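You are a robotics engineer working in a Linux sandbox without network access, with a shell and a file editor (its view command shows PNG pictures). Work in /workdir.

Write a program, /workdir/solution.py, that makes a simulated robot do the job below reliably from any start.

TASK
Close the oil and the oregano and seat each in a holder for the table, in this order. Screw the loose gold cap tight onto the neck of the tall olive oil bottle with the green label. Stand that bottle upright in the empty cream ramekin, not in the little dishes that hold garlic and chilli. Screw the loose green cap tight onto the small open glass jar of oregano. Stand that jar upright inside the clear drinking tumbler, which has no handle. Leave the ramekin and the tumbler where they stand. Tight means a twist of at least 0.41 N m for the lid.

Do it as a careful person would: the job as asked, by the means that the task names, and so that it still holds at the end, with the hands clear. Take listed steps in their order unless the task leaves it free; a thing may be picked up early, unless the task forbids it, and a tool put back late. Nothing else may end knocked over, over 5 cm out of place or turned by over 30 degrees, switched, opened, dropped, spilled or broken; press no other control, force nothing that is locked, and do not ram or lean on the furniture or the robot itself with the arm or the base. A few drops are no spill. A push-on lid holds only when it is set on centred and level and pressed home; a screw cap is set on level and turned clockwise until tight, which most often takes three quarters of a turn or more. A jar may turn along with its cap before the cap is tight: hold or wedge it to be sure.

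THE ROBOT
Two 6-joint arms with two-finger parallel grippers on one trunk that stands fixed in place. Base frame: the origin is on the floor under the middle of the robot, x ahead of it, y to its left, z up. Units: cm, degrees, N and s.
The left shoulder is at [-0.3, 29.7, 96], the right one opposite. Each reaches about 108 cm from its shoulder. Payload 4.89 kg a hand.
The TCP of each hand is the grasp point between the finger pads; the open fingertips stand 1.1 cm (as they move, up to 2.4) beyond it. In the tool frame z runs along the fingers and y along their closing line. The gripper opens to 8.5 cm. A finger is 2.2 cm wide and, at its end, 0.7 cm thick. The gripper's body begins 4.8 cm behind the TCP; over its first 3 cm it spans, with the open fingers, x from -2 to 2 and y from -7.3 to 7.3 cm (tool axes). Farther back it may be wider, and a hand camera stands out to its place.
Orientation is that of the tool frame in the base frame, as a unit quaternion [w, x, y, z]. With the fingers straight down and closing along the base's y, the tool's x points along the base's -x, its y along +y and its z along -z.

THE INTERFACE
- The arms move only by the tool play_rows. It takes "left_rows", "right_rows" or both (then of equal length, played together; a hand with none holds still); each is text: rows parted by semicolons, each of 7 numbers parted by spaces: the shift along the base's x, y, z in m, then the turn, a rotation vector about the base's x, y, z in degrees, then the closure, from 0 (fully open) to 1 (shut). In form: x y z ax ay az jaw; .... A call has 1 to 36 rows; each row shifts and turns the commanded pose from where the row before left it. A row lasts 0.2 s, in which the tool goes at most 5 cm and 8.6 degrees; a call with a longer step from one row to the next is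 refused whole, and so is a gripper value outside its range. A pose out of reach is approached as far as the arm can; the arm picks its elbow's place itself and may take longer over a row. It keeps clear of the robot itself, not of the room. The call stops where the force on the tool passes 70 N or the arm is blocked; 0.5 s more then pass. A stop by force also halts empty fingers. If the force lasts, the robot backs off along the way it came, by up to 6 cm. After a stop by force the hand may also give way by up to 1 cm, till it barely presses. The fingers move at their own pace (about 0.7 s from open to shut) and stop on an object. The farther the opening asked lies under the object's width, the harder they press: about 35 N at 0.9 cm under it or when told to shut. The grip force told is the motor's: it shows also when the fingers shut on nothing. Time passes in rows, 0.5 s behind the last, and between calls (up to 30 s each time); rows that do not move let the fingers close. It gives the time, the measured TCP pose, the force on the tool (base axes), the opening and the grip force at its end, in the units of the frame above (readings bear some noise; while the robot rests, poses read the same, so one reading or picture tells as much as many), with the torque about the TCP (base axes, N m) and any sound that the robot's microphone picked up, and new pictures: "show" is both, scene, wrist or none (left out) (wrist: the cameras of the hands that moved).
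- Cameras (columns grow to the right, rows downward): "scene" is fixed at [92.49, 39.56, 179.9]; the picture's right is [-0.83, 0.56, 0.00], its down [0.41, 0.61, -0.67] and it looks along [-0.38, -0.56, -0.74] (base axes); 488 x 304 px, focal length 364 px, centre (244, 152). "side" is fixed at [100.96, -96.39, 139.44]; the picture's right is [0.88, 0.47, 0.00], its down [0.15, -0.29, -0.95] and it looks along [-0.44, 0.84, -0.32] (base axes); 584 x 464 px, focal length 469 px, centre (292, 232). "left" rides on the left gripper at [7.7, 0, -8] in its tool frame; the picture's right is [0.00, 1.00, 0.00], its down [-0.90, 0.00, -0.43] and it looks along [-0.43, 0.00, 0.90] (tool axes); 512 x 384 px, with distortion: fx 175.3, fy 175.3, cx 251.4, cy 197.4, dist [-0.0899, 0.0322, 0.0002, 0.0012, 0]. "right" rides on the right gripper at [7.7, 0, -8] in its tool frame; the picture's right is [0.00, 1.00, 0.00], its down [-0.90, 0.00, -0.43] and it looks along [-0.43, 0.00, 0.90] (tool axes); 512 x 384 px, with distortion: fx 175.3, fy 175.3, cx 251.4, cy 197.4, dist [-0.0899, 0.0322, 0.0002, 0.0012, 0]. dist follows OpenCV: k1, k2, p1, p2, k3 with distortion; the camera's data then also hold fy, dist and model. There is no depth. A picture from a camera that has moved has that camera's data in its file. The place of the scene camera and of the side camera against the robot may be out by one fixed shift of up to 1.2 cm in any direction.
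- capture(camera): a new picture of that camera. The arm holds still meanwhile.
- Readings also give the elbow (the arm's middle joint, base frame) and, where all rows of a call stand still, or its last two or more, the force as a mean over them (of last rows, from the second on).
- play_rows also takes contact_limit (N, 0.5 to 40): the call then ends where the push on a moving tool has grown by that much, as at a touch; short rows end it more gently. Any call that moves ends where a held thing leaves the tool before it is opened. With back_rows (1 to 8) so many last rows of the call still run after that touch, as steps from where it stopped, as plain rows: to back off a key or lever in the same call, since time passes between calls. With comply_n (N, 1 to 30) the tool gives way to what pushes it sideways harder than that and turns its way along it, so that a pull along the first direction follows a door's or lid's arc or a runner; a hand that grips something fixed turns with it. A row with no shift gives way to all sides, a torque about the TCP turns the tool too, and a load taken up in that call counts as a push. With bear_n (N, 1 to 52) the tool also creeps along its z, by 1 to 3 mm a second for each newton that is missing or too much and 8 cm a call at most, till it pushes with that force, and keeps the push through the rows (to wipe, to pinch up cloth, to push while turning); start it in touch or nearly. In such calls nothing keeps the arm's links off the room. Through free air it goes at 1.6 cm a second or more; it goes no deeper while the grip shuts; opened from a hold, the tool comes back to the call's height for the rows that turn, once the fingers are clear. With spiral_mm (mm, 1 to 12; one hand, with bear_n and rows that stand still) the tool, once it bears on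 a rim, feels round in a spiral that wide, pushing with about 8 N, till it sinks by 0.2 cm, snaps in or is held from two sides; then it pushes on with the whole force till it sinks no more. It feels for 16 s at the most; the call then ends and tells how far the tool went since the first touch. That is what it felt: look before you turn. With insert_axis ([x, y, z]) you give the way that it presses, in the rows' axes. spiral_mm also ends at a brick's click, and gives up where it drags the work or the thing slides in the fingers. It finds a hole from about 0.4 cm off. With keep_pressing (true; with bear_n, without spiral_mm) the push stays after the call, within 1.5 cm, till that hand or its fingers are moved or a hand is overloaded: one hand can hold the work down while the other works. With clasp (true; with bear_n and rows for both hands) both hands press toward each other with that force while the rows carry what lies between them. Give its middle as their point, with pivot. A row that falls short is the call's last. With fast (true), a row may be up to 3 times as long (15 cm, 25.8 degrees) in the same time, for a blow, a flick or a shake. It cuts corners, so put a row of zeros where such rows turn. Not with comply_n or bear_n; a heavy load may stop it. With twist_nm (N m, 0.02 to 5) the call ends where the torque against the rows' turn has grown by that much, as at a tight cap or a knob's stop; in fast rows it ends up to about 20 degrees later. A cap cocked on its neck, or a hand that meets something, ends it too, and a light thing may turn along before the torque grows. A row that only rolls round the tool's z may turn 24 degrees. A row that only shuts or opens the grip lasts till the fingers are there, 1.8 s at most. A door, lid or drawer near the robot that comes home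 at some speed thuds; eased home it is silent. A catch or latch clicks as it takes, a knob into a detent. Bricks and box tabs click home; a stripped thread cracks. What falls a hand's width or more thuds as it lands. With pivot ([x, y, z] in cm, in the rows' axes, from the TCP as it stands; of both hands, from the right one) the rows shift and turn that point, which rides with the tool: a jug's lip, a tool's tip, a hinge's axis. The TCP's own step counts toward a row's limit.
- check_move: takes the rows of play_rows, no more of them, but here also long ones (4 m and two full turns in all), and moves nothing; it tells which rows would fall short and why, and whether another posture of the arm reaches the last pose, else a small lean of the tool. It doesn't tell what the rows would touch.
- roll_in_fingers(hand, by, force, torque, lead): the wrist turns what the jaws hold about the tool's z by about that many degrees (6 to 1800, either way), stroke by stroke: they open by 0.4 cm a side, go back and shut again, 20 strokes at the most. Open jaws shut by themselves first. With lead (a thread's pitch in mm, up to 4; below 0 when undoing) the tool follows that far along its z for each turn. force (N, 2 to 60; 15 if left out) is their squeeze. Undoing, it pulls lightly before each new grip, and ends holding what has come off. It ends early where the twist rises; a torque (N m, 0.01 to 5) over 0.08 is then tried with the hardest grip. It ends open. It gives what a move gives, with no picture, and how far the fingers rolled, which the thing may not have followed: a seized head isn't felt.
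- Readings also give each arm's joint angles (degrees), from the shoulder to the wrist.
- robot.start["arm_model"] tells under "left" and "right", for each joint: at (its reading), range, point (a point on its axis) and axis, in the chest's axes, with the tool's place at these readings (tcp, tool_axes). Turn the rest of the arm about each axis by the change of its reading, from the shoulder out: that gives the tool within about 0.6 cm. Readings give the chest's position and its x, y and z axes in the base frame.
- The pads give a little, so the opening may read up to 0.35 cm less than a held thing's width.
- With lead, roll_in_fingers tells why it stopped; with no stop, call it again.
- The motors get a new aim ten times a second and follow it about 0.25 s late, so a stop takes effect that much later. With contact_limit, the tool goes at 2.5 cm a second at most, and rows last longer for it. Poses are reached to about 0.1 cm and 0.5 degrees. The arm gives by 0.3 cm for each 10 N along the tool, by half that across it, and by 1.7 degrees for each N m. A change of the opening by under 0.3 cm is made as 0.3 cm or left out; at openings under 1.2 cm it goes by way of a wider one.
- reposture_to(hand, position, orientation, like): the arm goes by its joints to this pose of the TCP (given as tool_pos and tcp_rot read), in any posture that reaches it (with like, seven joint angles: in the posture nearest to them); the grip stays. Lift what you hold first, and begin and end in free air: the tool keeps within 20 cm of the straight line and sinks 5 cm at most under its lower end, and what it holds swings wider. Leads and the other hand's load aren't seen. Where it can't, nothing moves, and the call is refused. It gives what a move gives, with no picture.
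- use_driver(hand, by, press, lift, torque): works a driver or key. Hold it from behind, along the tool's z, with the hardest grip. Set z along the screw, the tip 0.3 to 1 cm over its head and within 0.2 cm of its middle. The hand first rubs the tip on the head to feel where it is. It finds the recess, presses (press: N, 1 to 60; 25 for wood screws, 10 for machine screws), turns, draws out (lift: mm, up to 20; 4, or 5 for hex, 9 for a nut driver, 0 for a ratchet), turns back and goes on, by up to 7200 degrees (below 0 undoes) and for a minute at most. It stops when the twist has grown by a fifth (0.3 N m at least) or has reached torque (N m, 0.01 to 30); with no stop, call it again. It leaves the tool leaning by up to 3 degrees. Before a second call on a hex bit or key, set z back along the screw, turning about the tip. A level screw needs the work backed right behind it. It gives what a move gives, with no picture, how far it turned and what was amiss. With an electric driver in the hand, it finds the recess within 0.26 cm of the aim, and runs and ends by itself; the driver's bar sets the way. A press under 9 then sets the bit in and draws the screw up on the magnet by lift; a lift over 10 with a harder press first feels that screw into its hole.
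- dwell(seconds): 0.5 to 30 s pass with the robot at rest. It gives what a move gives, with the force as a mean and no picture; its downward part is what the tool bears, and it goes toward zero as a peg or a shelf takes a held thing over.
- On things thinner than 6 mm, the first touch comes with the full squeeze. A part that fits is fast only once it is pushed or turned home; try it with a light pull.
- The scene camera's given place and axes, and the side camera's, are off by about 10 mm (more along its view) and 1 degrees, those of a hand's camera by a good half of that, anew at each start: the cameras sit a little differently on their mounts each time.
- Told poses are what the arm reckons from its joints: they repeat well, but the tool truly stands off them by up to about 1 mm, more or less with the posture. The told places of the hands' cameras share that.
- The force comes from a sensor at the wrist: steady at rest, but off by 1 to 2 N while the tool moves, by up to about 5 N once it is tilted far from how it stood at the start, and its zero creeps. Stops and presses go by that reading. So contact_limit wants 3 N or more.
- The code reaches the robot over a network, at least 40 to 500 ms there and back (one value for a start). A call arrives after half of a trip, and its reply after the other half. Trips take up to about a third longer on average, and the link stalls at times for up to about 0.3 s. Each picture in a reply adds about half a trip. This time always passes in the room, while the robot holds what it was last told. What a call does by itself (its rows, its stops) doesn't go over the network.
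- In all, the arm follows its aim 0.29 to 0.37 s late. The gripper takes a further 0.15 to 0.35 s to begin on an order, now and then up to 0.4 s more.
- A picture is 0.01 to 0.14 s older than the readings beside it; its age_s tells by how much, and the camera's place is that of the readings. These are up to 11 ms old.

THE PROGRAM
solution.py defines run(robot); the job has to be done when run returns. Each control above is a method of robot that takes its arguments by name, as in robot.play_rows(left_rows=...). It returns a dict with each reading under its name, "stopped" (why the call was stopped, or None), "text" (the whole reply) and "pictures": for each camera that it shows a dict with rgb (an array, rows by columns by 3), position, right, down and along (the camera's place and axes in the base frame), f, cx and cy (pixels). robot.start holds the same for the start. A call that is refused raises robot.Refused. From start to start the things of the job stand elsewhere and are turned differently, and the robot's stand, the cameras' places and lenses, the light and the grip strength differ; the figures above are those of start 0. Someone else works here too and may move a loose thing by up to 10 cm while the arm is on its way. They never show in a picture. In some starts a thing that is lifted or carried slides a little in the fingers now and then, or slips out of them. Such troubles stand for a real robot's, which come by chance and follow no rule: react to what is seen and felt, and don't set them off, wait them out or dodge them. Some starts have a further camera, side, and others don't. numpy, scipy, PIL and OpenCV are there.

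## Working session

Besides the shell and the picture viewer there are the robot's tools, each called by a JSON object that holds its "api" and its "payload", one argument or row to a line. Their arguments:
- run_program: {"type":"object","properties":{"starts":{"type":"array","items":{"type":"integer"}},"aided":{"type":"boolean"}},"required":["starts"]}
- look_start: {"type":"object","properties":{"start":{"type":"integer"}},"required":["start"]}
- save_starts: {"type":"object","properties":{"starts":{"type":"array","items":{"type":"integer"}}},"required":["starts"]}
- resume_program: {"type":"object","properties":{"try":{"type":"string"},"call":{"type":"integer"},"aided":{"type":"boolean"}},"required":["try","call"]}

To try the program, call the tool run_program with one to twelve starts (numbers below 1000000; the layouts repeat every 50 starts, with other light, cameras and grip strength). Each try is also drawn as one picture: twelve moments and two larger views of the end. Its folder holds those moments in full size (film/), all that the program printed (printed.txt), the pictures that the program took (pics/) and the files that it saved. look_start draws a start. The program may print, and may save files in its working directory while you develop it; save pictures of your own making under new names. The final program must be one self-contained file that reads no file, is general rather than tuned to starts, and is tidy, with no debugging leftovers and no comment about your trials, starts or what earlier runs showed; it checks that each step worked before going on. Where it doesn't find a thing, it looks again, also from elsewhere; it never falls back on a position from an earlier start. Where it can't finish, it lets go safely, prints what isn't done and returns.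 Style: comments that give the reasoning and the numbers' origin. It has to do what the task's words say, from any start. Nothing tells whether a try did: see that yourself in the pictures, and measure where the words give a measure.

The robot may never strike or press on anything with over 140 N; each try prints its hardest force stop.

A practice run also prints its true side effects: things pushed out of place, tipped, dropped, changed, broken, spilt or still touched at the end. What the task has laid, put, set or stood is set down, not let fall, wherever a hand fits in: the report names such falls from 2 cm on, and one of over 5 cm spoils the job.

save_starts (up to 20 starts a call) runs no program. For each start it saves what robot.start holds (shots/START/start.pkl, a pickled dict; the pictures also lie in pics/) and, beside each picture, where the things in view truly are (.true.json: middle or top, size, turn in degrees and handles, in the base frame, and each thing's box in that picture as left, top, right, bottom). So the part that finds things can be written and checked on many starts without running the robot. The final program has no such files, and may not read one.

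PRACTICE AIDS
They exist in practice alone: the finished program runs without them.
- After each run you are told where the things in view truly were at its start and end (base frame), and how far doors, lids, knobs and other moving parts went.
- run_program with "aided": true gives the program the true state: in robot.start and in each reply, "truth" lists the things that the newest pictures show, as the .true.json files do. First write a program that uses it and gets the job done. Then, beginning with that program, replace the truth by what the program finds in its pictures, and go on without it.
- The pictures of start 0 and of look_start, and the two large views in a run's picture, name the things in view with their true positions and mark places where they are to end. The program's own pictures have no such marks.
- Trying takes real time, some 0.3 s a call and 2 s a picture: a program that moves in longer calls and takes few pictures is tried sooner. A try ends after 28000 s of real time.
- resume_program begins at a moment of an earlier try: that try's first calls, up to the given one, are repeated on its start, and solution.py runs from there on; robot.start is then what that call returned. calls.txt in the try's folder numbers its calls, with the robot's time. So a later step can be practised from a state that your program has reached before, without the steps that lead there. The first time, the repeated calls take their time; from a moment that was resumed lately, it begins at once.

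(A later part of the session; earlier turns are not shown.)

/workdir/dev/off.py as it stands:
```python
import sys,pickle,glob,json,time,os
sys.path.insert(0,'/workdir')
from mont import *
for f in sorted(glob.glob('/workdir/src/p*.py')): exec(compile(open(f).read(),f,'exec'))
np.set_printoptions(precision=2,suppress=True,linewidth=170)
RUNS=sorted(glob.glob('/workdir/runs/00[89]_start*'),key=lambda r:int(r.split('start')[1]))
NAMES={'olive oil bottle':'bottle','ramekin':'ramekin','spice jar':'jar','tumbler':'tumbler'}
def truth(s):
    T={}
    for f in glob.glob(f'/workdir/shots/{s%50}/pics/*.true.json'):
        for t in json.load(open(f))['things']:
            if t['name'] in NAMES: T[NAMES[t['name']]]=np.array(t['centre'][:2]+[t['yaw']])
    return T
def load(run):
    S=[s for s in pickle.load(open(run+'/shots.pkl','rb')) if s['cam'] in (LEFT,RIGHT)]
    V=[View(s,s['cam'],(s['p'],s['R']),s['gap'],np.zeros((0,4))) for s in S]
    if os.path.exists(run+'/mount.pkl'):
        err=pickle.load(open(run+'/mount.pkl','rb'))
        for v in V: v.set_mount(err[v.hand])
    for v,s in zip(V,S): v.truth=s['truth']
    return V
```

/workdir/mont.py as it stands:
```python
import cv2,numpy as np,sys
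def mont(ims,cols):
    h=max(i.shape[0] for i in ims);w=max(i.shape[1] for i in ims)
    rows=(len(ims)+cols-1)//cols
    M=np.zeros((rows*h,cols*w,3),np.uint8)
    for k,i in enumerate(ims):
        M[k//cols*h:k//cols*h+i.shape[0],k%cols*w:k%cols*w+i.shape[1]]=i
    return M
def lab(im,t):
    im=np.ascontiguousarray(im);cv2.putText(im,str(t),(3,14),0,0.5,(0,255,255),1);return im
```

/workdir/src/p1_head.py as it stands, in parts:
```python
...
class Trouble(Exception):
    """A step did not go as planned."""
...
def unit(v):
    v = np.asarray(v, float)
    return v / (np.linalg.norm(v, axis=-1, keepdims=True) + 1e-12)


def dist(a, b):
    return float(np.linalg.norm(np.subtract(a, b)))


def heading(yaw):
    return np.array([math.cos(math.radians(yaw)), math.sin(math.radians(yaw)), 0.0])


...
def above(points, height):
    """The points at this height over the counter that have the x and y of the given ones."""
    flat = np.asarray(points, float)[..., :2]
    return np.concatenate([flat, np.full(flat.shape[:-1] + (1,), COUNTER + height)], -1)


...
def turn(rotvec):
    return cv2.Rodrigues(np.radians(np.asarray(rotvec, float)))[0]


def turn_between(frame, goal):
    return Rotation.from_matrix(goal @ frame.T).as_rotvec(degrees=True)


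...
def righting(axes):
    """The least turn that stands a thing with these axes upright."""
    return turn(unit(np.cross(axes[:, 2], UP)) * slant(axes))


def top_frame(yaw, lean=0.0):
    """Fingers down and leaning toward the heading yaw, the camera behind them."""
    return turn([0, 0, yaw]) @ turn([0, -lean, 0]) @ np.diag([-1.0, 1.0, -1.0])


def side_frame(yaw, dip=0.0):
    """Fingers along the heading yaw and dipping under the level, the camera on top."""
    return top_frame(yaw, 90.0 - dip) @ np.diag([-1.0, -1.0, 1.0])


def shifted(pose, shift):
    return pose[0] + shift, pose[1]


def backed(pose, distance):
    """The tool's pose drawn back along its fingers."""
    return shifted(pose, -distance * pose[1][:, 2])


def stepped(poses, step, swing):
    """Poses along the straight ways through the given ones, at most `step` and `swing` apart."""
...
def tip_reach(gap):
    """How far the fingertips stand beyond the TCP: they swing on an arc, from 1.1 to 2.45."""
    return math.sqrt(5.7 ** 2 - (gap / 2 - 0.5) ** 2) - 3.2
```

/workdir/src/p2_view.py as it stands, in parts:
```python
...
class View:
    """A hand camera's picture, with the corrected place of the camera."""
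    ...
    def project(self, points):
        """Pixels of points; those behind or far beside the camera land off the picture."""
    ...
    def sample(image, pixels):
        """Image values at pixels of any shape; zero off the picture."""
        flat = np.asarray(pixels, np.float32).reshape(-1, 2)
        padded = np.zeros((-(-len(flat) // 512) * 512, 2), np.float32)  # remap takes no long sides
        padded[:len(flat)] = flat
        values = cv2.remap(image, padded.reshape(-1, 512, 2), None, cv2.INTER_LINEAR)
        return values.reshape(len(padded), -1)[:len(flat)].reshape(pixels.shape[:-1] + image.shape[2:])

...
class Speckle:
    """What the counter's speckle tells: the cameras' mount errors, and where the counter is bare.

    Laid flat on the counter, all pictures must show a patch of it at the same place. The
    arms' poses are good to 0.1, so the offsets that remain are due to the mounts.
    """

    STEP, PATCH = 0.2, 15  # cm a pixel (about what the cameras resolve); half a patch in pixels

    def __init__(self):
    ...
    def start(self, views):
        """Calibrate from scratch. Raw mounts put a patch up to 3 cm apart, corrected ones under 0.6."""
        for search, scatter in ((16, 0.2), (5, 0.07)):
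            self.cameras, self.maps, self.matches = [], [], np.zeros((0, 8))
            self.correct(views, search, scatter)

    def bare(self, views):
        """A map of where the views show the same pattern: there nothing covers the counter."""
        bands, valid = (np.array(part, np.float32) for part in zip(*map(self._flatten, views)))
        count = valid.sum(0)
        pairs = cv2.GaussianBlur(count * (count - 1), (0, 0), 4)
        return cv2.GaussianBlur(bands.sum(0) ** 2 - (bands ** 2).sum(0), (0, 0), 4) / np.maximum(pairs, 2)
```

View /workdir/v/a.png

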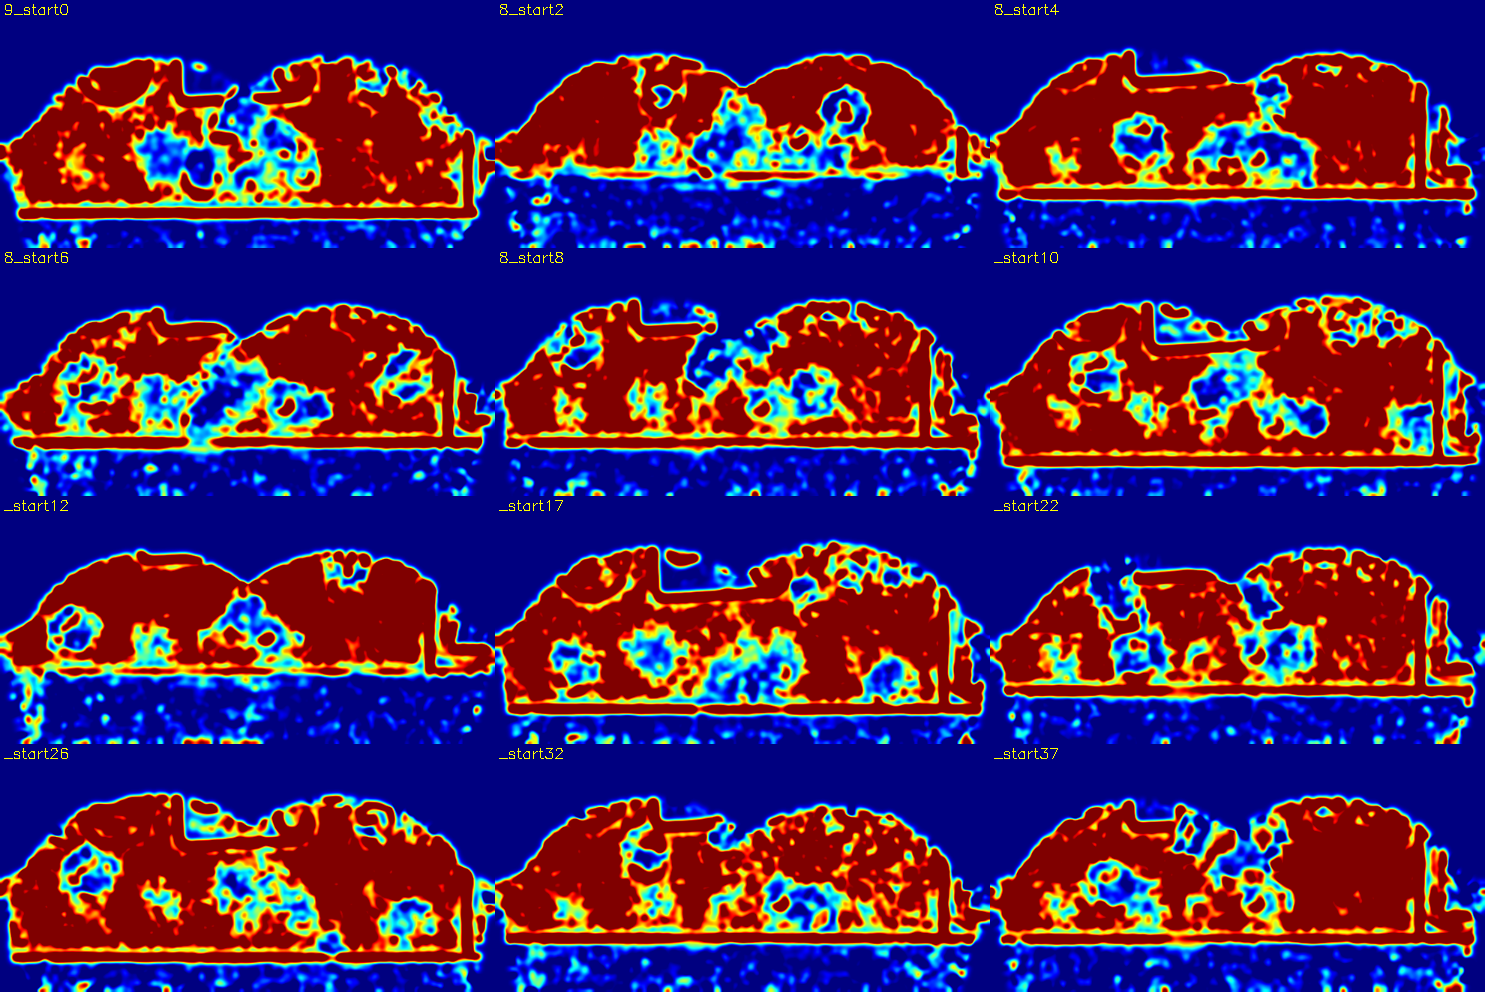

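```bash
cd /workdir; python3 - <<'E'
s=open('src/p2_view.py').read()
i=s.index('    def bare(self, views):')
s=s[:i]+'''    def front_edge(self, views):
        """The x from which on the views agree: before it they show the floor, each differently."""
        bands, valid = (np.array(part, np.float32) for part in zip(*map(self._flatten, views)))
        count = valid.sum(0)
        agreeing = (bands.sum(0) ** 2 - (bands ** 2).sum(0)).sum(1)
        share = ndimage.uniform_filter1d(agreeing / np.maximum((count * (count - 1)).sum(1), 100), 5)
        return float(self.grid[np.argmax(share > 0.5 * share.max()), 0, 0]) + 0.5
'''
s=s.replace("the cameras' mount errors, and where the counter is bare.","the cameras' mount errors, and where the counter begins.")
open('src/p2_view.py','w').write(s)
E
cat > src/p3_shapes.py <<'E'


# ---------------------------------------------------------------- outlines

SQUARE, BODY, BODY_CORNER = "square", 6.1, 1.1  # the bottle's body: its width, its corners' radius


class Shape:
    """A thing's outline as a camera would see it, to be scored against the edges in pictures.

    tiers: (radius, top) of the upright cylinders that enclose it.
    rings: (radius, height, part, points), where part is "all" or the half "near" or "far".
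    walls: (radius, height, radius, height, points a side).
    A radius of SQUARE stands for the bottle's body.
    """

    def __init__(self, tiers, rings, walls):
        self.tiers, self.rings, self.walls = tiers, rings, walls
        self.radius, self.height = tiers[0][0], tiers[-1][1]
        self.square = any(wall[0] is SQUARE for wall in walls)

    def capped(self, cap, top):
        """This outline with a cap on it, whose top is at the given height."""
        foot = top - cap.height
        return Shape(self.tiers + [(cap.radius, top)],
                     [ring for ring in self.rings if ring[1] < foot] + [(r, z + foot, *more) for r, z, *more in cap.rings],
                     [wall for wall in self.walls if wall[3] < foot]
                     + [(r0, z0 + foot, r1, z1 + foot, count) for r0, z0, r1, z1, count in cap.walls])

    def outline(self, eye):
        """Points and tangents for cameras at `eye` (n x 3), all in the thing's own axes."""
        toward = np.arctan2(eye[:, 1:2], eye[:, :1])
        away = np.hypot(eye[:, :1], eye[:, 1:2]) + 1e-6
        points, tangents = [], []

        def add(to, *parts):
            to.append(np.stack(np.broadcast_arrays(*parts, toward)[:3], -1))

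        for radius, height, part, count in self.rings:
            share = (np.arange(count) + 0.5) / count - 0.5
            if radius is SQUARE:
                # The edges of the two faces that are turned to the camera.
                first = np.floor(toward / (np.pi / 2)) * np.pi / 2
                for face in (first + 0 * share, first + np.pi / 2 + 0 * share):
                    cos, sin, side = np.cos(face), np.sin(face), share * (BODY - 2 * BODY_CORNER)
                    add(points, BODY / 2 * cos - side * sin, BODY / 2 * sin + side * cos, height)
                    add(tangents, -sin, cos, 0)
            else:
                middle, span = {"all": (0, 2 * np.pi), "near": (0, 2.6), "far": (np.pi, 2.6)}[part]
                angle = toward + middle + span * share
                add(points, radius * np.cos(angle), radius * np.sin(angle), height)
                add(tangents, -np.sin(angle), np.cos(angle), 0)
        for (r0, z0, r1, z1, count), side in itertools.product(self.walls, (-1, 1)):
            share = (np.arange(count) + 0.5) / count
            # The wall shows its edge where the line of sight grazes it.
            angle = toward + side * np.arccos(np.minimum((3.5 if r0 is SQUARE else r0) / away, 1)) + 0 * share
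            cos, sin, height = np.cos(angle), np.sin(angle), z0 + (z1 - z0) * share
            if r0 is SQUARE:
                inner = BODY / 2 - BODY_CORNER
                add(points, inner * np.sign(cos) + BODY_CORNER * cos, inner * np.sign(sin) + BODY_CORNER * sin, height)
                add(tangents, 0 * cos, 0, 1)
            else:
                radius, (out, up) = r0 + (r1 - r0) * share, unit([r1 - r0, z1 - z0])
                add(points, radius * cos, radius * sin, height)
                add(tangents, out * cos, out * sin, up)
        return np.concatenate(points, 1), np.concatenate(tangents, 1)

    def votes(self, view, feet, axes, blur):
        """For each foot and outline point: how well the edge there agrees, and if it is in view."""
        points, tangents = self.outline((view.place - feet) @ axes)
        points = points @ axes.T + feet[:, None]
        pixels = view.project(points)
        du, dv = np.moveaxis(view.project(points + 0.1 * tangents @ axes.T) - pixels, -1, 0)
        field = view.sample(view.field(blur), pixels)
        agree = (field[..., 0] * (dv * dv - du * du) - 2 * field[..., 1] * du * dv) / (du * du + dv * dv + 1e-9)
        return agree, field[..., 2]

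    def score(self, views, feet, axes, blur=0.7):
        """The mean agreement: 0 by chance, 1 for a clean outline. Near views count for more."""
        feet = np.reshape(feet, (-1, 3))
        middles = feet + self.height / 2 * axes[:, 2]
        total, weight = np.zeros(len(feet)), np.zeros(len(feet))
        for view in views:
            trust = np.minimum(30 / np.linalg.norm(middles - view.place, axis=1), 1) ** 2
            inside = np.abs(view.project(middles) - view.lens[:2, 2]).max(1) < 330
            use = np.flatnonzero(inside & (trust > 0.15))
            if len(use):
                agree, seen = self.votes(view, feet[use], axes, blur)
                total[use] += trust[use] * agree.mean(1)
                weight[use] += trust[use] * seen.mean(1)
        # What is barely in view must not win on a few lucky points.
        return total / np.maximum(weight, 0.3 * len(views) ** 0.6)

    def fit(self, views, pose, ways, reach, spin=UP, swing=0.0, pivot=None):
        """Close in on the best pose; returns its score and the pose.

        The thing may shift by `reach` along each of `ways` and turn by `swing` about `spin`,
        through its foot or through `pivot`. Each round searches a finer lattice in sharper edges.
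        """
        foot, axes = pose
        pivot = foot if pivot is None else pivot
        lattice = np.array(list(itertools.product(range(-4, 5), repeat=len(ways)))) @ np.array(ways)
        shift, angle, best = np.zeros(3), 0.0, 0.0
        for step, share, blur in ((reach / 4, 1 / 4, 1.4), (max(reach / 12, 0.04), 1 / 10, 0.9), (0.025, 1 / 30, 0.7)):
            shifts = shift + step * lattice
            angles = angle + share * swing * np.arange(-4, 5) if swing else [angle]
            turns = [turn(spin * a) for a in angles]
            scores = np.array([self.score(views, pivot + t @ (foot - pivot) + shifts, t @ axes, blur) for t in turns])
            # Where the views cannot tell poses apart, the one nearest the expected pose wins.
            odds = scores - 0.02 * (shifts ** 2).sum(1) - 0.02 * np.square(np.divide(angles, 10))[:, None]
            a, s = np.unravel_index(odds.argmax(), odds.shape)
            shift, angle, best = shifts[s], angles[a], float(scores[a, s])
        return best, (pivot + turn(spin * angle) @ (foot - pivot) + shift, turn(spin * angle) @ axes)


# Sizes as measured in close views of the things and between the fingers.
SHAPES = {
    "bottle": Shape([(3.9, 22.0), (1.5, 28.8)], [(SQUARE, 0.2, "near", 5), (1.3, 28.8, "all", 8)],
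                    [(SQUARE, 0.5, SQUARE, 18.5, 14), (1.25, 23.5, 1.25, 26.3, 4)]),
    "tumbler": Shape([(4.0, 9.2)], [(3.85, 9.15, "all", 36), (3.45, 0.3, "near", 5)], [(3.45, 0.3, 4.0, 7.5, 6)]),
    "ramekin": Shape([(4.5, 4.6)],
                     [(4.45, 4.55, "far", 10), (4.05, 4.55, "all", 24), (3.7, 0.8, "far", 10), (4.2, 0.1, "near", 8)],
                     [(4.25, 0.5, 4.4, 4.2, 3)]),
    "green cap": Shape([(1.95, 1.8)], [(1.9, 1.75, "all", 16), (1.95, 0.05, "near", 8)], [(1.95, 0.3, 1.95, 1.5, 2)]),
    "gold cap": Shape([(1.65, 2.0)], [(1.6, 1.95, "all", 16), (1.62, 0.05, "near", 8)], [(1.62, 0.3, 1.62, 1.7, 2)]),
    "jar": Shape([(2.15, 10.0)],
                 [(1.6, 10.0, "far", 8), (1.55, 10.0, "near", 5), (2.1, 0.4, "near", 6), (2.1, 5.6, "near", 3)],
                 [(2.1, 0.3, 2.1, 7.5, 10), (1.8, 8.4, 1.7, 9.8, 2)]),
}


def tint(views, middle, radius, around):
    """How a round patch differs from the counter around it: logs of green/red, blue/red and red.

    Glare hides colours in the views from straight above, so the middle one of the views decides.
    """
    ring = np.array([heading(a) for a in range(0, 360, 30)])
    found = []
    for view in views:
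        colours = []
        for points in (middle + np.vstack([ring * radius, ring * radius / 2]), above(middle, 0) + ring * around):
            pixels = view.project(points)
            seen = view.sample(view.clear, pixels) > 0.9
            if seen.mean() > 0.5:
                red, green, blue = np.log(view.sample(view.rgb, pixels)[seen] + 12.0).T
                colours.append(np.median([green - red, blue - red, red], axis=1))
        if len(colours) == 2 and dist(view.place, middle) < 60:
            found.append(colours[0] - colours[1])
    return np.median(found, axis=0) if found else np.zeros(3)


def wrong_colour(name, views, foot):
    """From 0 to 1: how much the colour at this place speaks against the thing.

    Against the beige counter the green cap has a green/red of 0.6 and the gold one a blue/red
    of -0.7. The cream ramekin is bluer than the counter; the dish of garlic is yellower, and
    the dish of chilli much darker.
    """
    if name == "ramekin":
        _, blue, red = tint(views, above(foot, 2.5), 2, 7)
        return float(np.clip(max((0.04 - blue) / 0.12, (-0.15 - red) / 0.2), 0, 1))
    if name.endswith("cap"):
        green, blue, _ = tint(views, above(foot, 1.2), 1.1, 3.4)
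        off = (0.3 - green) / 0.3 if name == "green cap" else max((blue + 0.3) / 0.4, (green - 0.1) / 0.2)
        return float(np.clip(off, 0, 1))
    return 0.0
E
cat > src/p4_arm.py <<'E'


# ---------------------------------------------------------------- the arms

class Arm:
    """One arm's kinematics, from the model that the robot tells, and its bulk as spheres."""

    JOINTS = [0, 1, 3, 4, 5, 6]  # of the seven readings, the third belongs to no joint
    # Elbow up, with the wrist bent the one way for work from above and the other way for
    # work from the side.
    ABOVE, SIDE = [17, -15, 77, 62, 90, 18], [20, 10, 100, 20, -90, 0]

    def __init__(self, start, hand):
        model = start["arm_model"][hand]
        origin, chest = np.array(start["chest position"]), np.array(start["chest axes"])
        self.zero = np.array(model["at"])[self.JOINTS]
        self.limits = np.array(model["range"], float)[self.JOINTS]
        self.points = origin + np.array(model["point"])[self.JOINTS] @ chest
        self.axes = unit(np.array(model["axis"])[self.JOINTS] @ chest)
        self.tcp = origin + np.array(model["tcp"]) @ chest
        self.frame = Rotation.from_matrix((np.array(model["tool_axes"]) @ chest).T).as_matrix()
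        self.base = self.points[0]
        self.posture = self.SIDE if hand == LEFT else self.ABOVE

    def chain(self, joints):
        """The tool's pose, and a point and the direction of each joint's axis."""
        rotation, shift, points, axes = np.eye(3), np.zeros(3), [], []
        for point, axis, angle in zip(self.points, self.axes, joints - self.zero):
            points.append(rotation @ point + shift)
            axes.append(rotation @ axis)
            joint = turn(axis * angle)
            shift = shift + rotation @ (point - joint @ point)
            rotation = rotation @ joint
        return (rotation @ self.tcp + shift, rotation @ self.frame), np.array(points), np.array(axes)

    def solve(self, pose, near=None):
        """Joint angles for a pose, by damped Newton steps; None where it is out of reach."""
        joints = np.array(self.posture if near is None else near, float)
        for _ in range(25):
            (tcp, frame), points, axes = self.chain(joints)
            # 30 cm weigh as much as a radian.
            miss = np.r_[(pose[0] - tcp) / 30, cv2.Rodrigues(pose[1] @ frame.T)[0].ravel()]
            if np.abs(miss).max() < 2e-3:
                return joints
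            jacobian = np.c_[np.cross(axes, tcp - points) / 30, axes].T
            step = jacobian.T @ np.linalg.solve(jacobian @ jacobian.T + 1e-4 * np.eye(6), miss)
            joints = np.clip(joints + np.degrees(step) * min(1, 0.5 / np.abs(step).max()), *self.limits.T)
        return None

    def slack(self, joints):
        """Degrees left to the nearest joint limit, and to the wrist's dead points at 0 and 180."""
        bend = joints[4] * np.sign(self.posture[4])
        return min((joints - self.limits[:, 0]).min(), (self.limits[:, 1] - joints).min(), bend - 8, 172 - bend)

    def spheres(self, joints, gap):
        """Rows of x, y, z and radius. The hand's are traced from the other hand's pictures."""
        (tcp, frame), points, axes = self.chain(joints)
        half, tip = gap / 2, tip_reach(gap)
        finger = [(-0.55, half + 0.4, tip - 0.55, 0.65), (0.55, half + 0.4, tip - 0.55, 0.65),
                  (0, half + 0.6, tip - 2.3, 1.2), (0, half + 1.3, tip - 5.3, 2.2), (0, 3.4, -7, 2.4)]
        hand = np.array(finger + [(x, -y, z, r) for x, y, z, r in finger]
                        + [(0, 0, -7, 2.4), (0, 0, -10.5, 3.8), (-3.5, 0, -10.9, 2.2)]  # palm, cable box
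                        + [(8, 0, -9.6, 3.2), (4.5, 0, -11, 2.5)]  # camera, bracket
                        + [(0, 0, z, 4.3) for z in range(-14, -29, -4)])
        # The upper arm runs beside the forearm, in the plane of the shoulder.
        elbow = points[2] + axes[1] * (axes[1] @ (points[1] - points[2]))
        links = [(points[1], elbow, 6.5, 5), (points[2], points[3], 5.5, 8), (points[3], points[4], 5, 3),
                 (points[4], tcp - 24.2 * frame[:, 2], 4.5, 3)]
        return np.vstack([np.c_[tcp + hand[:, :3] @ frame.T, hand[:, 3]]]
                         + [np.c_[np.linspace(a, b, count), [radius] * count] for a, b, radius, count in links])


class Rig:
    """The robot's controls in terms of poses, and its latest readings."""

    def __init__(self, robot):
        self.robot, self.state = robot, dict(robot.start)
        self.arms = {hand: Arm(robot.start, hand) for hand in (LEFT, RIGHT)}
        self.closure = {LEFT: 0.0, RIGHT: 0.0}

    def call(self, control, **arguments):
        try:
            reply = getattr(self.robot, control)(**arguments)
        except self.robot.Refused as refusal:
            raise Trouble(f"{control} was refused: {refusal}") from refusal
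        self.state.update(reply)
        return reply

    def pose(self, hand):
        w, x, y, z = self.state[hand + "_tcp_rot"]
        return np.array(self.state[hand + "_tool_pos"], float), Rotation.from_quat([x, y, z, w]).as_matrix()

    def joints(self, hand):
        return np.array(self.state[hand + "_joint angles"], float)[Arm.JOINTS]

    def gap(self, hand):
        return float(np.clip(self.state[hand + "_finger_gap"], 0, OPEN))

    def spheres(self, hand):
        return self.arms[hand].spheres(self.joints(hand), self.gap(hand))

    def play(self, paths, **options):
        """Play equally long lists of poses, by hand; returns why it was stopped, or None."""
        rows = {hand: [" ".join(f"{v:.6f}" for v in (*(b[0] - a[0]) / 100, *turn_between(a[1], b[1]), self.closure[hand]))
                       for a, b in zip(path, path[1:])] for hand, path in paths.items()}
        for first in range(0, max(map(len, rows.values())), 36):
            texts = {hand + "_rows": ";".join(rows[hand][first:first + 36]) for hand in rows}
            stopped = self.call("play_rows", **texts, **options)["stopped"]
            if stopped:
                return stopped
        return None

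    def move(self, hand, *poses, step=4.0):
        """Go straight through poses in free air; a last still row lets the arm catch up."""
        path = stepped([self.pose(hand), *poses], step, 2 * step if step > 1 else 2)
        stopped = self.play({hand: path + path[-1:]})
        if stopped:
            raise Trouble(f"the {hand} hand was stopped: {stopped}")
        if dist(self.pose(hand)[0], poses[-1][0]) > 1.0:
            raise Trouble(f"the {hand} hand fell short")

    def place(self, hand, pose):
        """Go to a pose nearby, and take out what the first move leaves over."""
        for _ in range(2):
            if dist(self.pose(hand)[0], pose[0]) > 0.06 or np.linalg.norm(turn_between(self.pose(hand)[1], pose[1])) > 0.5:
                self.move(hand, pose, step=1.5)

    def feel(self, hand, pose, limit, step=0.3):
        """Creep toward a pose until the push grows by `limit` N; returns whether it was stopped."""
        return bool(self.play({hand: stepped([self.pose(hand), pose], step, 2)}, contact_limit=limit))

    def set_gap(self, hand, gap):
        """Open or shut the fingers; returns the opening that they come to."""
        self.closure[hand] = float(np.clip(1 - gap / OPEN, 0, 1))
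        self.play({hand: [self.pose(hand)] * 4})
        return self.gap(hand)

    def reposture(self, hand, pose, posture):
        joints = self.arms[hand].solve(pose, posture)
        x, y, z, w = Rotation.from_matrix(pose[1]).as_quat().tolist()
        self.call("reposture_to", hand=hand, position=pose[0].tolist(), orientation=[w, x, y, z],
                  like=np.insert(joints, 2, 0).tolist())

    def capture(self, hand):
        picture = self.call("capture", camera=hand)["pictures"][hand]
        return View(picture, hand, self.pose(hand), self.gap(hand), self.spheres(OTHER[hand]))
E
cat > dev/t4.py <<'E'
exec(open('/workdir/dev/off.py').read())
for r in RUNS:
    s=int(r.split('start')[1]);V=load(r)[:12];S=Speckle();off=pickle.load(open(f'v/off{s}.pkl','rb'))
    print(round(S.front_edge(V)-off[0],1),end=' ')
st=pickle.load(open('shots/0/start.pkl','rb'))
A={h:Arm(st,h) for h in (LEFT,RIGHT)}
t=time.time()
for p in ((46,36,133),(44,34,130),(48,32,132)):
  for f in (side_frame(0,25),side_frame(-20,25),side_frame(-20,10)):
    print(p,A[LEFT].solve((np.array(p,float),f)))
print(time.time()-t)
print(A[LEFT].solve((np.array([40,35,133.]),top_frame(0)),Arm.ABOVE),A[RIGHT].solve((np.array([40,-35,130.]),top_frame(0))))
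# sphere overlay on side camera
im=st['pictures']['side'];rgb=im['rgb'][...,::-1].copy();rgb=cv2.resize(rgb,None,fx=2,fy=2)
ims=[]
for r,i,cam in (('007',10,'side'),):
    s=pickle.load(open(f'runs/{r}_start0/shots.pkl','rb'))[i];rgb=cv2.resize(s['rgb'][...,::-1],None,fx=2.4,fy=2.4)
    ax=np.array([s[k] for k in('right','down','along')])
    for h,pose,g in ((LEFT,(np.array([63.02,-5.76,95.35]),side_frame(-15,3)),4.3),(RIGHT,(np.array([65,-20,108.]),top_frame(0)),3.9)):
        q=A[h].solve(pose);print(q)
        for *c,rad in A[h].spheres(q,g):
            l=ax@(np.array(c)-s['position']);cv2.circle(rgb,(int(2.4*(s['cx']+s['f']*l[0]/l[2])),int(2.4*(s['cy']+s['f']*l[1]/l[2]))),int(2.4*s['f']*rad/l[2]),(0,255,0),1)
cv2.imwrite('v/a.png',rgb)
E
python3 dev/t4.py
```

```text
54.9 54.7 55.5 54.5 54.9 54.9 54.7 54.9 54.7 54.7 54.9 54.9 55.3 54.9 54.9 55.3 54.7 55.5 54.9 54.7 54.9 54.9 54.7 55.3 (46, 36, 133) [-26.36 -23.71  87.79 -53.44 -66.26 -11.86]
(46, 36, 133) None
(46, 36, 133) [-56.2  -27.91 100.56 -53.73 -16.99 -35.2 ]
(44, 34, 130) [-21.89 -27.46  94.29 -49.87 -70.25  -9.64]
(44, 34, 130) None
(44, 34, 130) [-59.78 -32.72 108.65 -58.89 -14.26 -43.9 ]
(48, 32, 132) [-10.25 -19.11  86.47 -48.   -80.73  -4.36]
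(48, 32, 132) [-31.87 -18.85  87.96 -57.95 -44.53 -28.28]
(48, 32, 132) [-37.55 -27.68  99.77 -36.11 -33.8  -15.26]
0.016689777374267578
[-11.1  -15.73  74.57  58.84  90.   -11.09] [-11.03 -17.71  80.85  63.14  90.   -11.04]
[  36.4    31.97   98.56   37.3  -111.37    1.18]
[ 8.19 17.24 79.21 96.44 90.    8.18]
```

View /workdir/v/a.png

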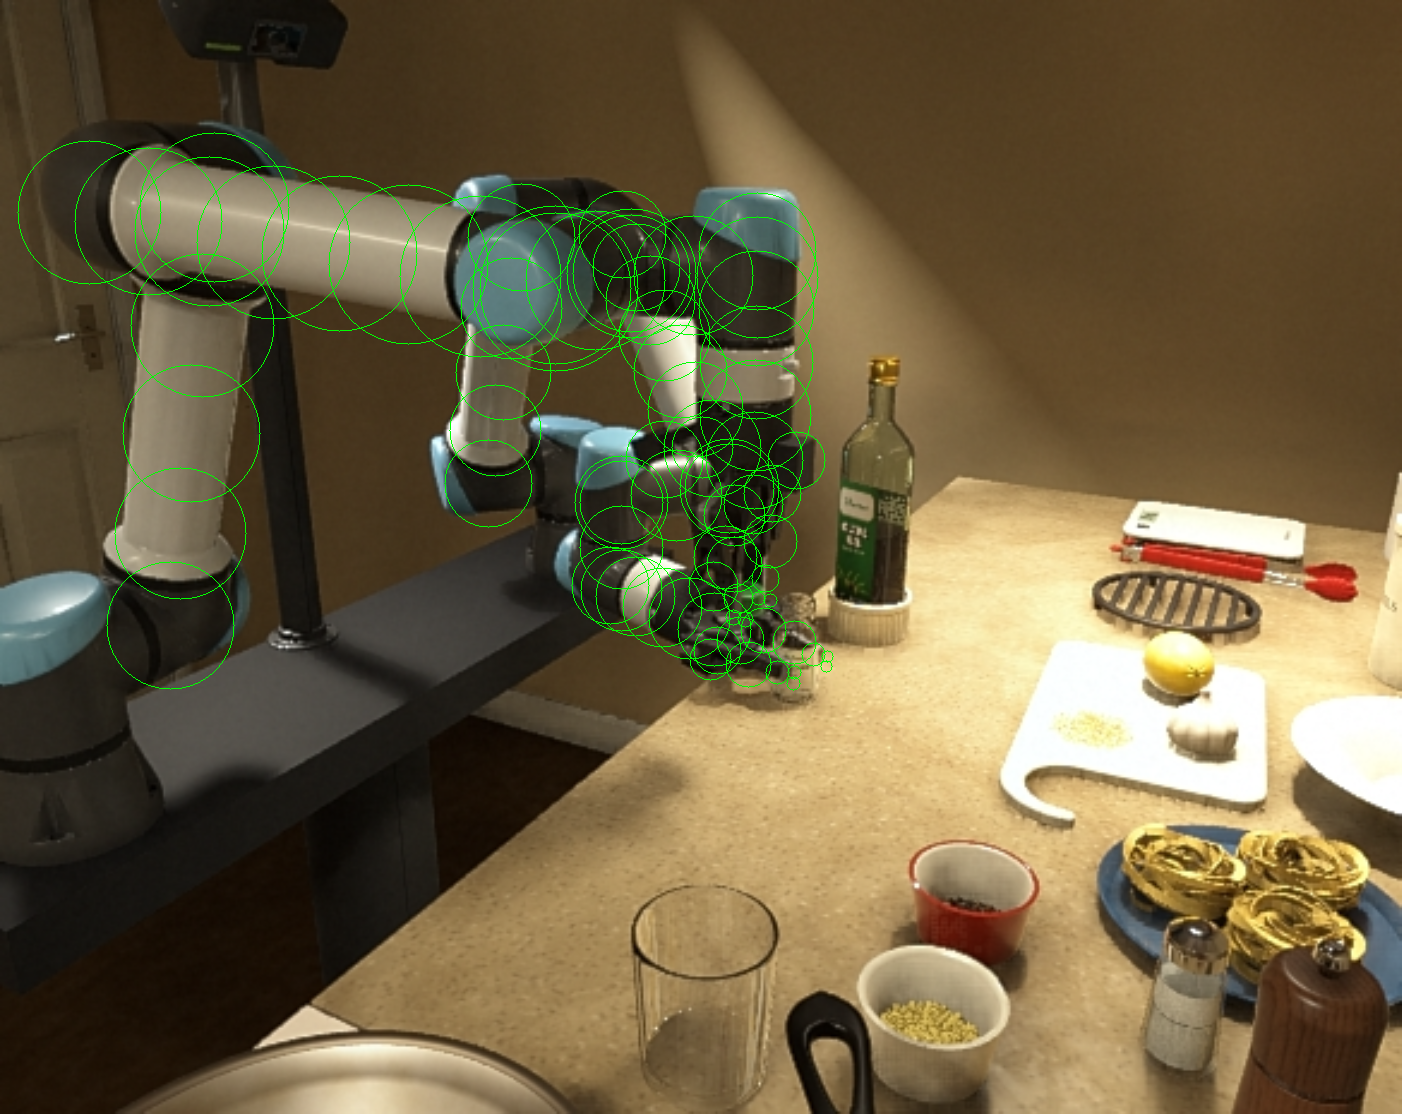

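```bash
cd /workdir; cat > src/p5_plan.py <<'E'


# ---------------------------------------------------------------- room to move

class Thing:
    """A thing and its pose (the middle of its foot, its axes), on the counter or in a hand."""

    def __init__(self, name, rig):
        self.name, self.shape, self.rig = name, SHAPES[name], rig
        self.hand, self.local = None, None
        self.ruled_out = []  # places where a close look did not find it

    def put(self, pose, hand=None):
        """Note its pose; in a hand it rides with the tool from now on."""
        tcp, frame = self.rig.pose(hand) if hand else (np.zeros(3), np.eye(3))
        self.hand, self.local = hand, (frame.T @ (pose[0] - tcp), frame.T @ pose[1])

    def pose_with(self, tool):
        return tool[0] + tool[1] @ self.local[0], tool[1] @ self.local[1]

    @property
    def pose(self):
        return self.pose_with(self.rig.pose(self.hand)) if self.hand else self.local

    @property
    def foot(self):
        return self.pose[0]

    def at(self, height):
        """The point of its axis at this height over its foot."""
        foot, axes = self.pose
        return foot + height * axes[:, 2]

    def tool_for(self, foot, yaw=0.0):
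        """The tool's pose that holds it upright at `foot`, turned by `yaw` from how it is now."""
        frame = turn(UP * yaw) @ righting(self.pose[1]) @ self.rig.pose(self.hand)[1]
        return foot - frame @ self.local[0], frame

    def spheres(self, pose):
        """Its bulk in a hand: the rim of its foot, and balls up its axis."""
        radius = self.shape.radius
        balls = [(*((radius - 0.3) * heading(a))[:2], 0.3, 0.3) for a in range(0, 360, 30)]
        bottom = radius
        for radius, top in self.shape.tiers:
            balls += [(0, 0, z, radius) for z in np.arange(bottom, top, radius)]
            bottom = top
        balls = np.array(balls)
        return np.c_[pose[0] + balls[:, :3] @ pose[1].T, balls[:, 3]]


class Planner:
    """Keeps arms and loads off the things, the room and each other."""

    WIDE = 1.5  # the clearance kept where there is a choice: five times the error of a place
    HEADROOM = 11.0  # an idle hand travels above all that is lower than the jar, known or not

    def __init__(self, rig, things):
        self.rig, self.things = rig, things
        self.dishes = []  # what looks like the ramekin but for its colour
        self.edge = 60.0  # the counter's front edge; the survey measures it

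    def cylinders(self, hand, ignore):
        """Rows of x, y, radius and top for all that is in this hand's way."""
        standing = [t for t in self.things.values() if t.local is not None and t.hand != hand and t not in ignore]
        rows = [(*t.foot[:2], radius, t.foot[2] + top) for t in standing for radius, top in t.shape.tiers]
        return np.reshape(rows + [(*foot[:2], 4.5, COUNTER + 5) for foot in self.dishes], (-1, 4))

    @staticmethod
    def gaps(spheres, cylinders, others):
        """How far spheres keep from each cylinder, and last from other spheres."""
        beside = np.linalg.norm(spheres[:, None, :2] - cylinders[:, :2], axis=2) - cylinders[:, 2]
        over = spheres[:, 2:3] - cylinders[:, 3]
        apart = np.hypot(np.maximum(beside, 0), np.maximum(over, 0)) + np.minimum(np.maximum(beside, over), 0)
        between = np.linalg.norm(spheres[:, None, :3] - others[:, :3], axis=2) - others[:, 3]
        return np.r_[(apart - spheres[:, 3:]).min(0), (between - spheres[:, 3:]).min()]

    def gauge(self, hand, ignore=(), gap=None, other_arm=None):
        """A function from joint angles to clearances, as things stand; the counter's comes first."""
        arm, cylinders = self.rig.arms[hand], self.cylinders(hand, ignore)
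        gap = self.rig.gap(hand) if gap is None else gap
        other_arm = self.rig.spheres(OTHER[hand]) if other_arm is None else other_arm
        loads = [t for t in self.things.values() if t.hand == hand]

        def clearances(joints):
            spheres = arm.spheres(joints, gap)
            x, y, z, radius = spheres.T
            room = [(z - radius)[x > self.edge - 15].min(initial=200) - COUNTER,
                    (self.edge + 42 - x - radius).min(),  # tall things and a shelf stand behind that
                    (np.maximum(y + 42, 160 - z) - radius).min(),  # the hood over the stove
                    arm.slack(joints) / 8]  # 12 degrees count as wide
            spheres = np.vstack([spheres] + [t.spheres(t.pose_with(arm.chain(joints)[0])) for t in loads])
            return np.r_[room, self.gaps(spheres, cylinders, other_arm)]
        return clearances

    def margin(self, hand, poses, gauge, floor=None):
        """The least clearance at these poses; far below zero if one is out of reach.

        The counter's height is known exactly, so `floor` over it counts as wide.
        """
        least, joints = np.inf, None
        for pose in poses:
            joints = self.rig.arms[hand].solve(pose, joints)
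            if joints is None:
                return -99.0
            clear = gauge(joints)
            if floor is not None:
                clear[0] = np.inf if clear[0] >= floor else clear[0] - floor
            least = min(least, clear.min())
        return least

    @staticmethod
    def detours(start, goal):
        """Lists of via poses, the shortest ways first: straight, over, round, drawn back, at random."""
        def raised(pose, z):
            return shifted(pose, UP * max(z - pose[0][2], 0))

        ways, top = [[]], max(start[0][2], goal[0][2])
        for rise, out, back in itertools.product((0, 3, 8, 14, 22, 30), (0, 12), (0, 12)):
            a, b = backed(start, out), backed(goal, back)
            ways.append([a, raised(a, top + rise), raised(b, top + rise), b])
        chance = np.random.default_rng(0)
        for spread, count in itertools.product(np.linspace(5, 25, 40), (1, 2)):
            vias = []
            for share in np.sort(chance.uniform(0, 1, count)):
                shift = (goal[0] - start[0]) * share + chance.normal(0, spread, 3) * [1, 1, 0]
                frame = turn(turn_between(start[1], goal[1]) * chance.uniform()) @ start[1]
                vias.append(raised((start[0] + shift, frame), top + spread * chance.choice([0, 0, 0.5, 1])))
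            ways.append(vias)

        def cost(vias):
            # Rising counts double: what is carried low cannot fall far.
            points = np.array([pose[0] for pose in (start, *vias, goal)])
            return np.linalg.norm(np.diff(points, axis=0), axis=1).sum() + 2 * (points[:, 2].max() - top)
        return sorted(ways, key=cost)

    def route(self, hand, goal, ignore=()):
        """Poses that lead the hand to its goal through free air, or None."""
        arm, gauge, start = self.rig.arms[hand], self.gauge(hand, ignore), self.rig.pose(hand)
        end = arm.solve(goal)
        if end is None:
            return None
        first, last = gauge(self.rig.joints(hand)), gauge(end)
        wanted = np.full(len(first), self.WIDE)
        if not any(t.hand == hand and not t.name.endswith("cap") for t in self.things.values()):
            wanted[0] = self.HEADROOM
        for vias in self.detours(start, goal):
            path = stepped([start, *vias, goal], 2.5, 8)
            gone = np.cumsum([0] + [dist(a[0], b[0]) for a, b in zip(path, path[1:])])
            joints = self.rig.joints(hand)
            for pose, way in zip(path[1:], gone[1:]):
                before, joints = joints, arm.solve(pose, joints)
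                # Tight ends are as they are, but the way has to widen from them.
                need = np.minimum(wanted, np.minimum(first + 0.2 * way, last + 0.2 * (gone[-1] - way))) - 0.2
                if joints is None or np.abs(joints - before).max() > 25 or (gauge(joints) < need).any():
                    break
            else:
                return [*vias, goal]
        return None

    def travel(self, hand, goals, ignore=(), step=4.0):
        """Go to the first of the goals to which there is a way; returns that goal."""
        for goal in itertools.islice(goals, 4):
            poses = self.route(hand, goal, ignore)
            if poses:
                self.rig.move(hand, *poses, step=step)
                return goal
        raise Trouble(f"there is no free way for the {hand} hand")
E
python3 - <<'E'
s=open('/workdir/src/p4_arm.py').read()
s=s.replace('''        """Go straight through poses in free air; a last still row lets the arm catch up."""
        path = stepped([self.pose(hand), *poses], step, 2 * step if step > 1 else 2)
        stopped = self.play({hand: path + path[-1:]})
''','''        """Go straight from pose to pose in free air; still rows keep the arm from cutting corners."""
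        path = [self.pose(hand)]
        for pose in poses:
            if dist(path[-1][0], pose[0]) > 0.01 or not np.allclose(path[-1][1], pose[1]):
                path += stepped([path[-1], pose], step, 2 * step)[1:] + [pose]
        stopped = self.play({hand: path + path[-1:]})
''')
open('/workdir/src/p4_arm.py','w').write(s)
E
cat > dev/fake.py <<'E'
exec(open('/workdir/dev/off.py').read())
ST=pickle.load(open('/workdir/shots/0/start.pkl','rb'))
class FakeRobot:
    class Refused(Exception): pass
    start=ST
def offsets():
    O={}
    for s in range(40):
        if os.path.exists(f'/workdir/v/off{s}.pkl'): O[s]=pickle.load(open(f'/workdir/v/off{s}.pkl','rb'))
    return O
def layout(s,off=None):
    T=truth(s); off=offsets()[s] if off is None else off
    L={n:(above(T[n],0),turn(UP*T[n][2]) if n=='bottle' else np.eye(3)) for n in T}
    L['gold cap']=(above(off+[63,0],0),np.eye(3)); L['green cap']=(above(off+[65,-15],0),np.eye(3))
    return L,55+off[0],[above(off+[89.5,-45],0),above(off+[88.5,-33],0)]
E
cat > dev/t5.py <<'E'
exec(open('/workdir/dev/fake.py').read())
FAR=np.array([[0,0,500,1.]])
for s in offsets():
    rig=Rig(FakeRobot); L,edge,D=layout(s); things={n:Thing(n,rig) for n in SHAPES}
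    for n in things: things[n].put(L[n])
    P=Planner(rig,things); P.edge=edge; P.dishes=D
    cap=things['gold cap']; b=things['bottle']
    def capm(leans=(0,)):
        g=P.gauge(RIGHT,[cap],5.8,FAR)
        return max(P.margin(RIGHT,[backed((cap.at(1.1+.02*l),top_frame(y,l)),1.5+d) for d in(0,8)],g,0.0) for y in range(-90,121,30) for l in leans)
    line=f'{s:2d} edge {edge:.0f} cap-first {capm():.1f} {capm((0,15,25)):.1f}'
    home=b.pose; good=[];okA=[]
    for x in np.arange(edge+6,edge+24,3):
        for y in np.arange(-33,12,3):
            f=above([x,y],0)
            if min(dist(f,t.foot)-t.shape.radius-3.9 for t in things.values() if t is not b)<2: continue
            b.put((f,np.eye(3)))
            if P.margin(RIGHT,[(b.at(h),top_frame(20)) for h in (29,35)],P.gauge(RIGHT,[b],5,FAR),0)<1.5: continue
            if max(P.margin(LEFT,[backed((b.at(15.5),side_frame(yy,4)),d) for d in (0,10)],P.gauge(LEFT,[b],8.5,FAR),0.5) for yy in (-40,-20,0))<1.5: continue
            okA.append((dist(f,home[0]),x,y))
            if capm()>=1.5: good.append((dist(f,home[0]),x,y))
    print(line,'A',len(okA),np.round(min(okA)) if okA else None,'B',len(good),np.round(min(good)) if good else None,flush=True)
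E
time python3 dev/t5.py
```

```text
 0 edge 55 cap-first 5.2 5.7 A 22 [ 27.  73. -21.] B 21 [ 27.  73. -21.]
 1 edge 55 cap-first 2.5 6.8 A 5 [12. 61. -3.] B 4 [ 17.  73. -18.]
 2 edge 65 cap-first 1.9 4.6 A 0 None B 0 None
 3 edge 60 cap-first 0.3 4.6 A 10 [ 19.  72. -18.] B 8 [ 19.  72. -18.]
 4 edge 60 cap-first 0.5 2.2 A 12 [ 29.  72. -27.] B 12 [ 29.  72. -27.]
 5 edge 55 cap-first 6.0 8.1 A 21 [  7.  70. -12.] B 19 [  7.  70. -12.]
 6 edge 60 cap-first -0.1 3.5 A 4 [ 41.  72. -27.] B 4 [ 41.  72. -27.]
 7 edge 60 cap-first 6.4 8.3 A 21 [ 41.  72. -18.] B 19 [ 41.  72. -18.]
 8 edge 60 cap-first -0.2 3.0 A 7 [ 42.  72. -30.] B 7 [ 42.  72. -30.]
 9 edge 55 cap-first -0.2 0.2 A 34 [ 18.  70. -12.] B 0 None
10 edge 55 cap-first -0.5 3.4 A 12 [15. 61. -3.] B 11 [ 27.  73. -18.]
11 edge 60 cap-first 5.1 8.2 A 19 [ 45.  66. -12.] B 17 [ 47.  69. -15.]
12 edge 65 cap-first -0.1 2.5 A 12 [ 18.  71. -15.] B 11 [ 21.  71. -18.]
14 edge 60 cap-first 0.8 4.5 A 14 [ 32.  66. -18.] B 12 [ 33.  72. -18.]
17 edge 55 cap-first -3.0 -1.7 A 25 [ 1. 61. -3.] B 22 [ 17.  67. -18.]
21 edge 65 cap-first 3.0 8.1 A 12 [ 35.  71. -15.] B 11 [ 38.  71. -18.]
22 edge 60 cap-first 5.1 7.9 A 12 [ 57.  75. -27.] B 12 [ 57.  75. -27.]
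24 edge 65 cap-first -1.4 1.4 A 8 [ 18.  74. -24.] B 7 [ 18.  74. -24.]
26 edge 55 cap-first 1.1 4.2 A 9 [ 21.  73. -18.] B 9 [ 21.  73. -18.]
30 edge 60 cap-first -0.1 3.6 A 5 [ 37.  66. -30.] B 5 [ 37.  66. -30.]
32 edge 60 cap-first 6.4 8.3 A 6 [ 39.  72. -30.] B 6 [ 39.  72. -30.]
35 edge 55 cap-first 3.3 3.8 A 19 [20. 61. -3.] B 16 [ 35.  67. -18.]
37 edge 60 cap-first 5.1 7.1 A 24 [ 32.  66. -12.] B 22 [ 33.  69. -15.]
39 edge 65 cap-first 2.7 6.5 A 9 [ 33.  71. -18.] B 8 [ 36.  74. -21.]
real	0m12.991s
user	0m12.984s
sys	0m0.106s
```

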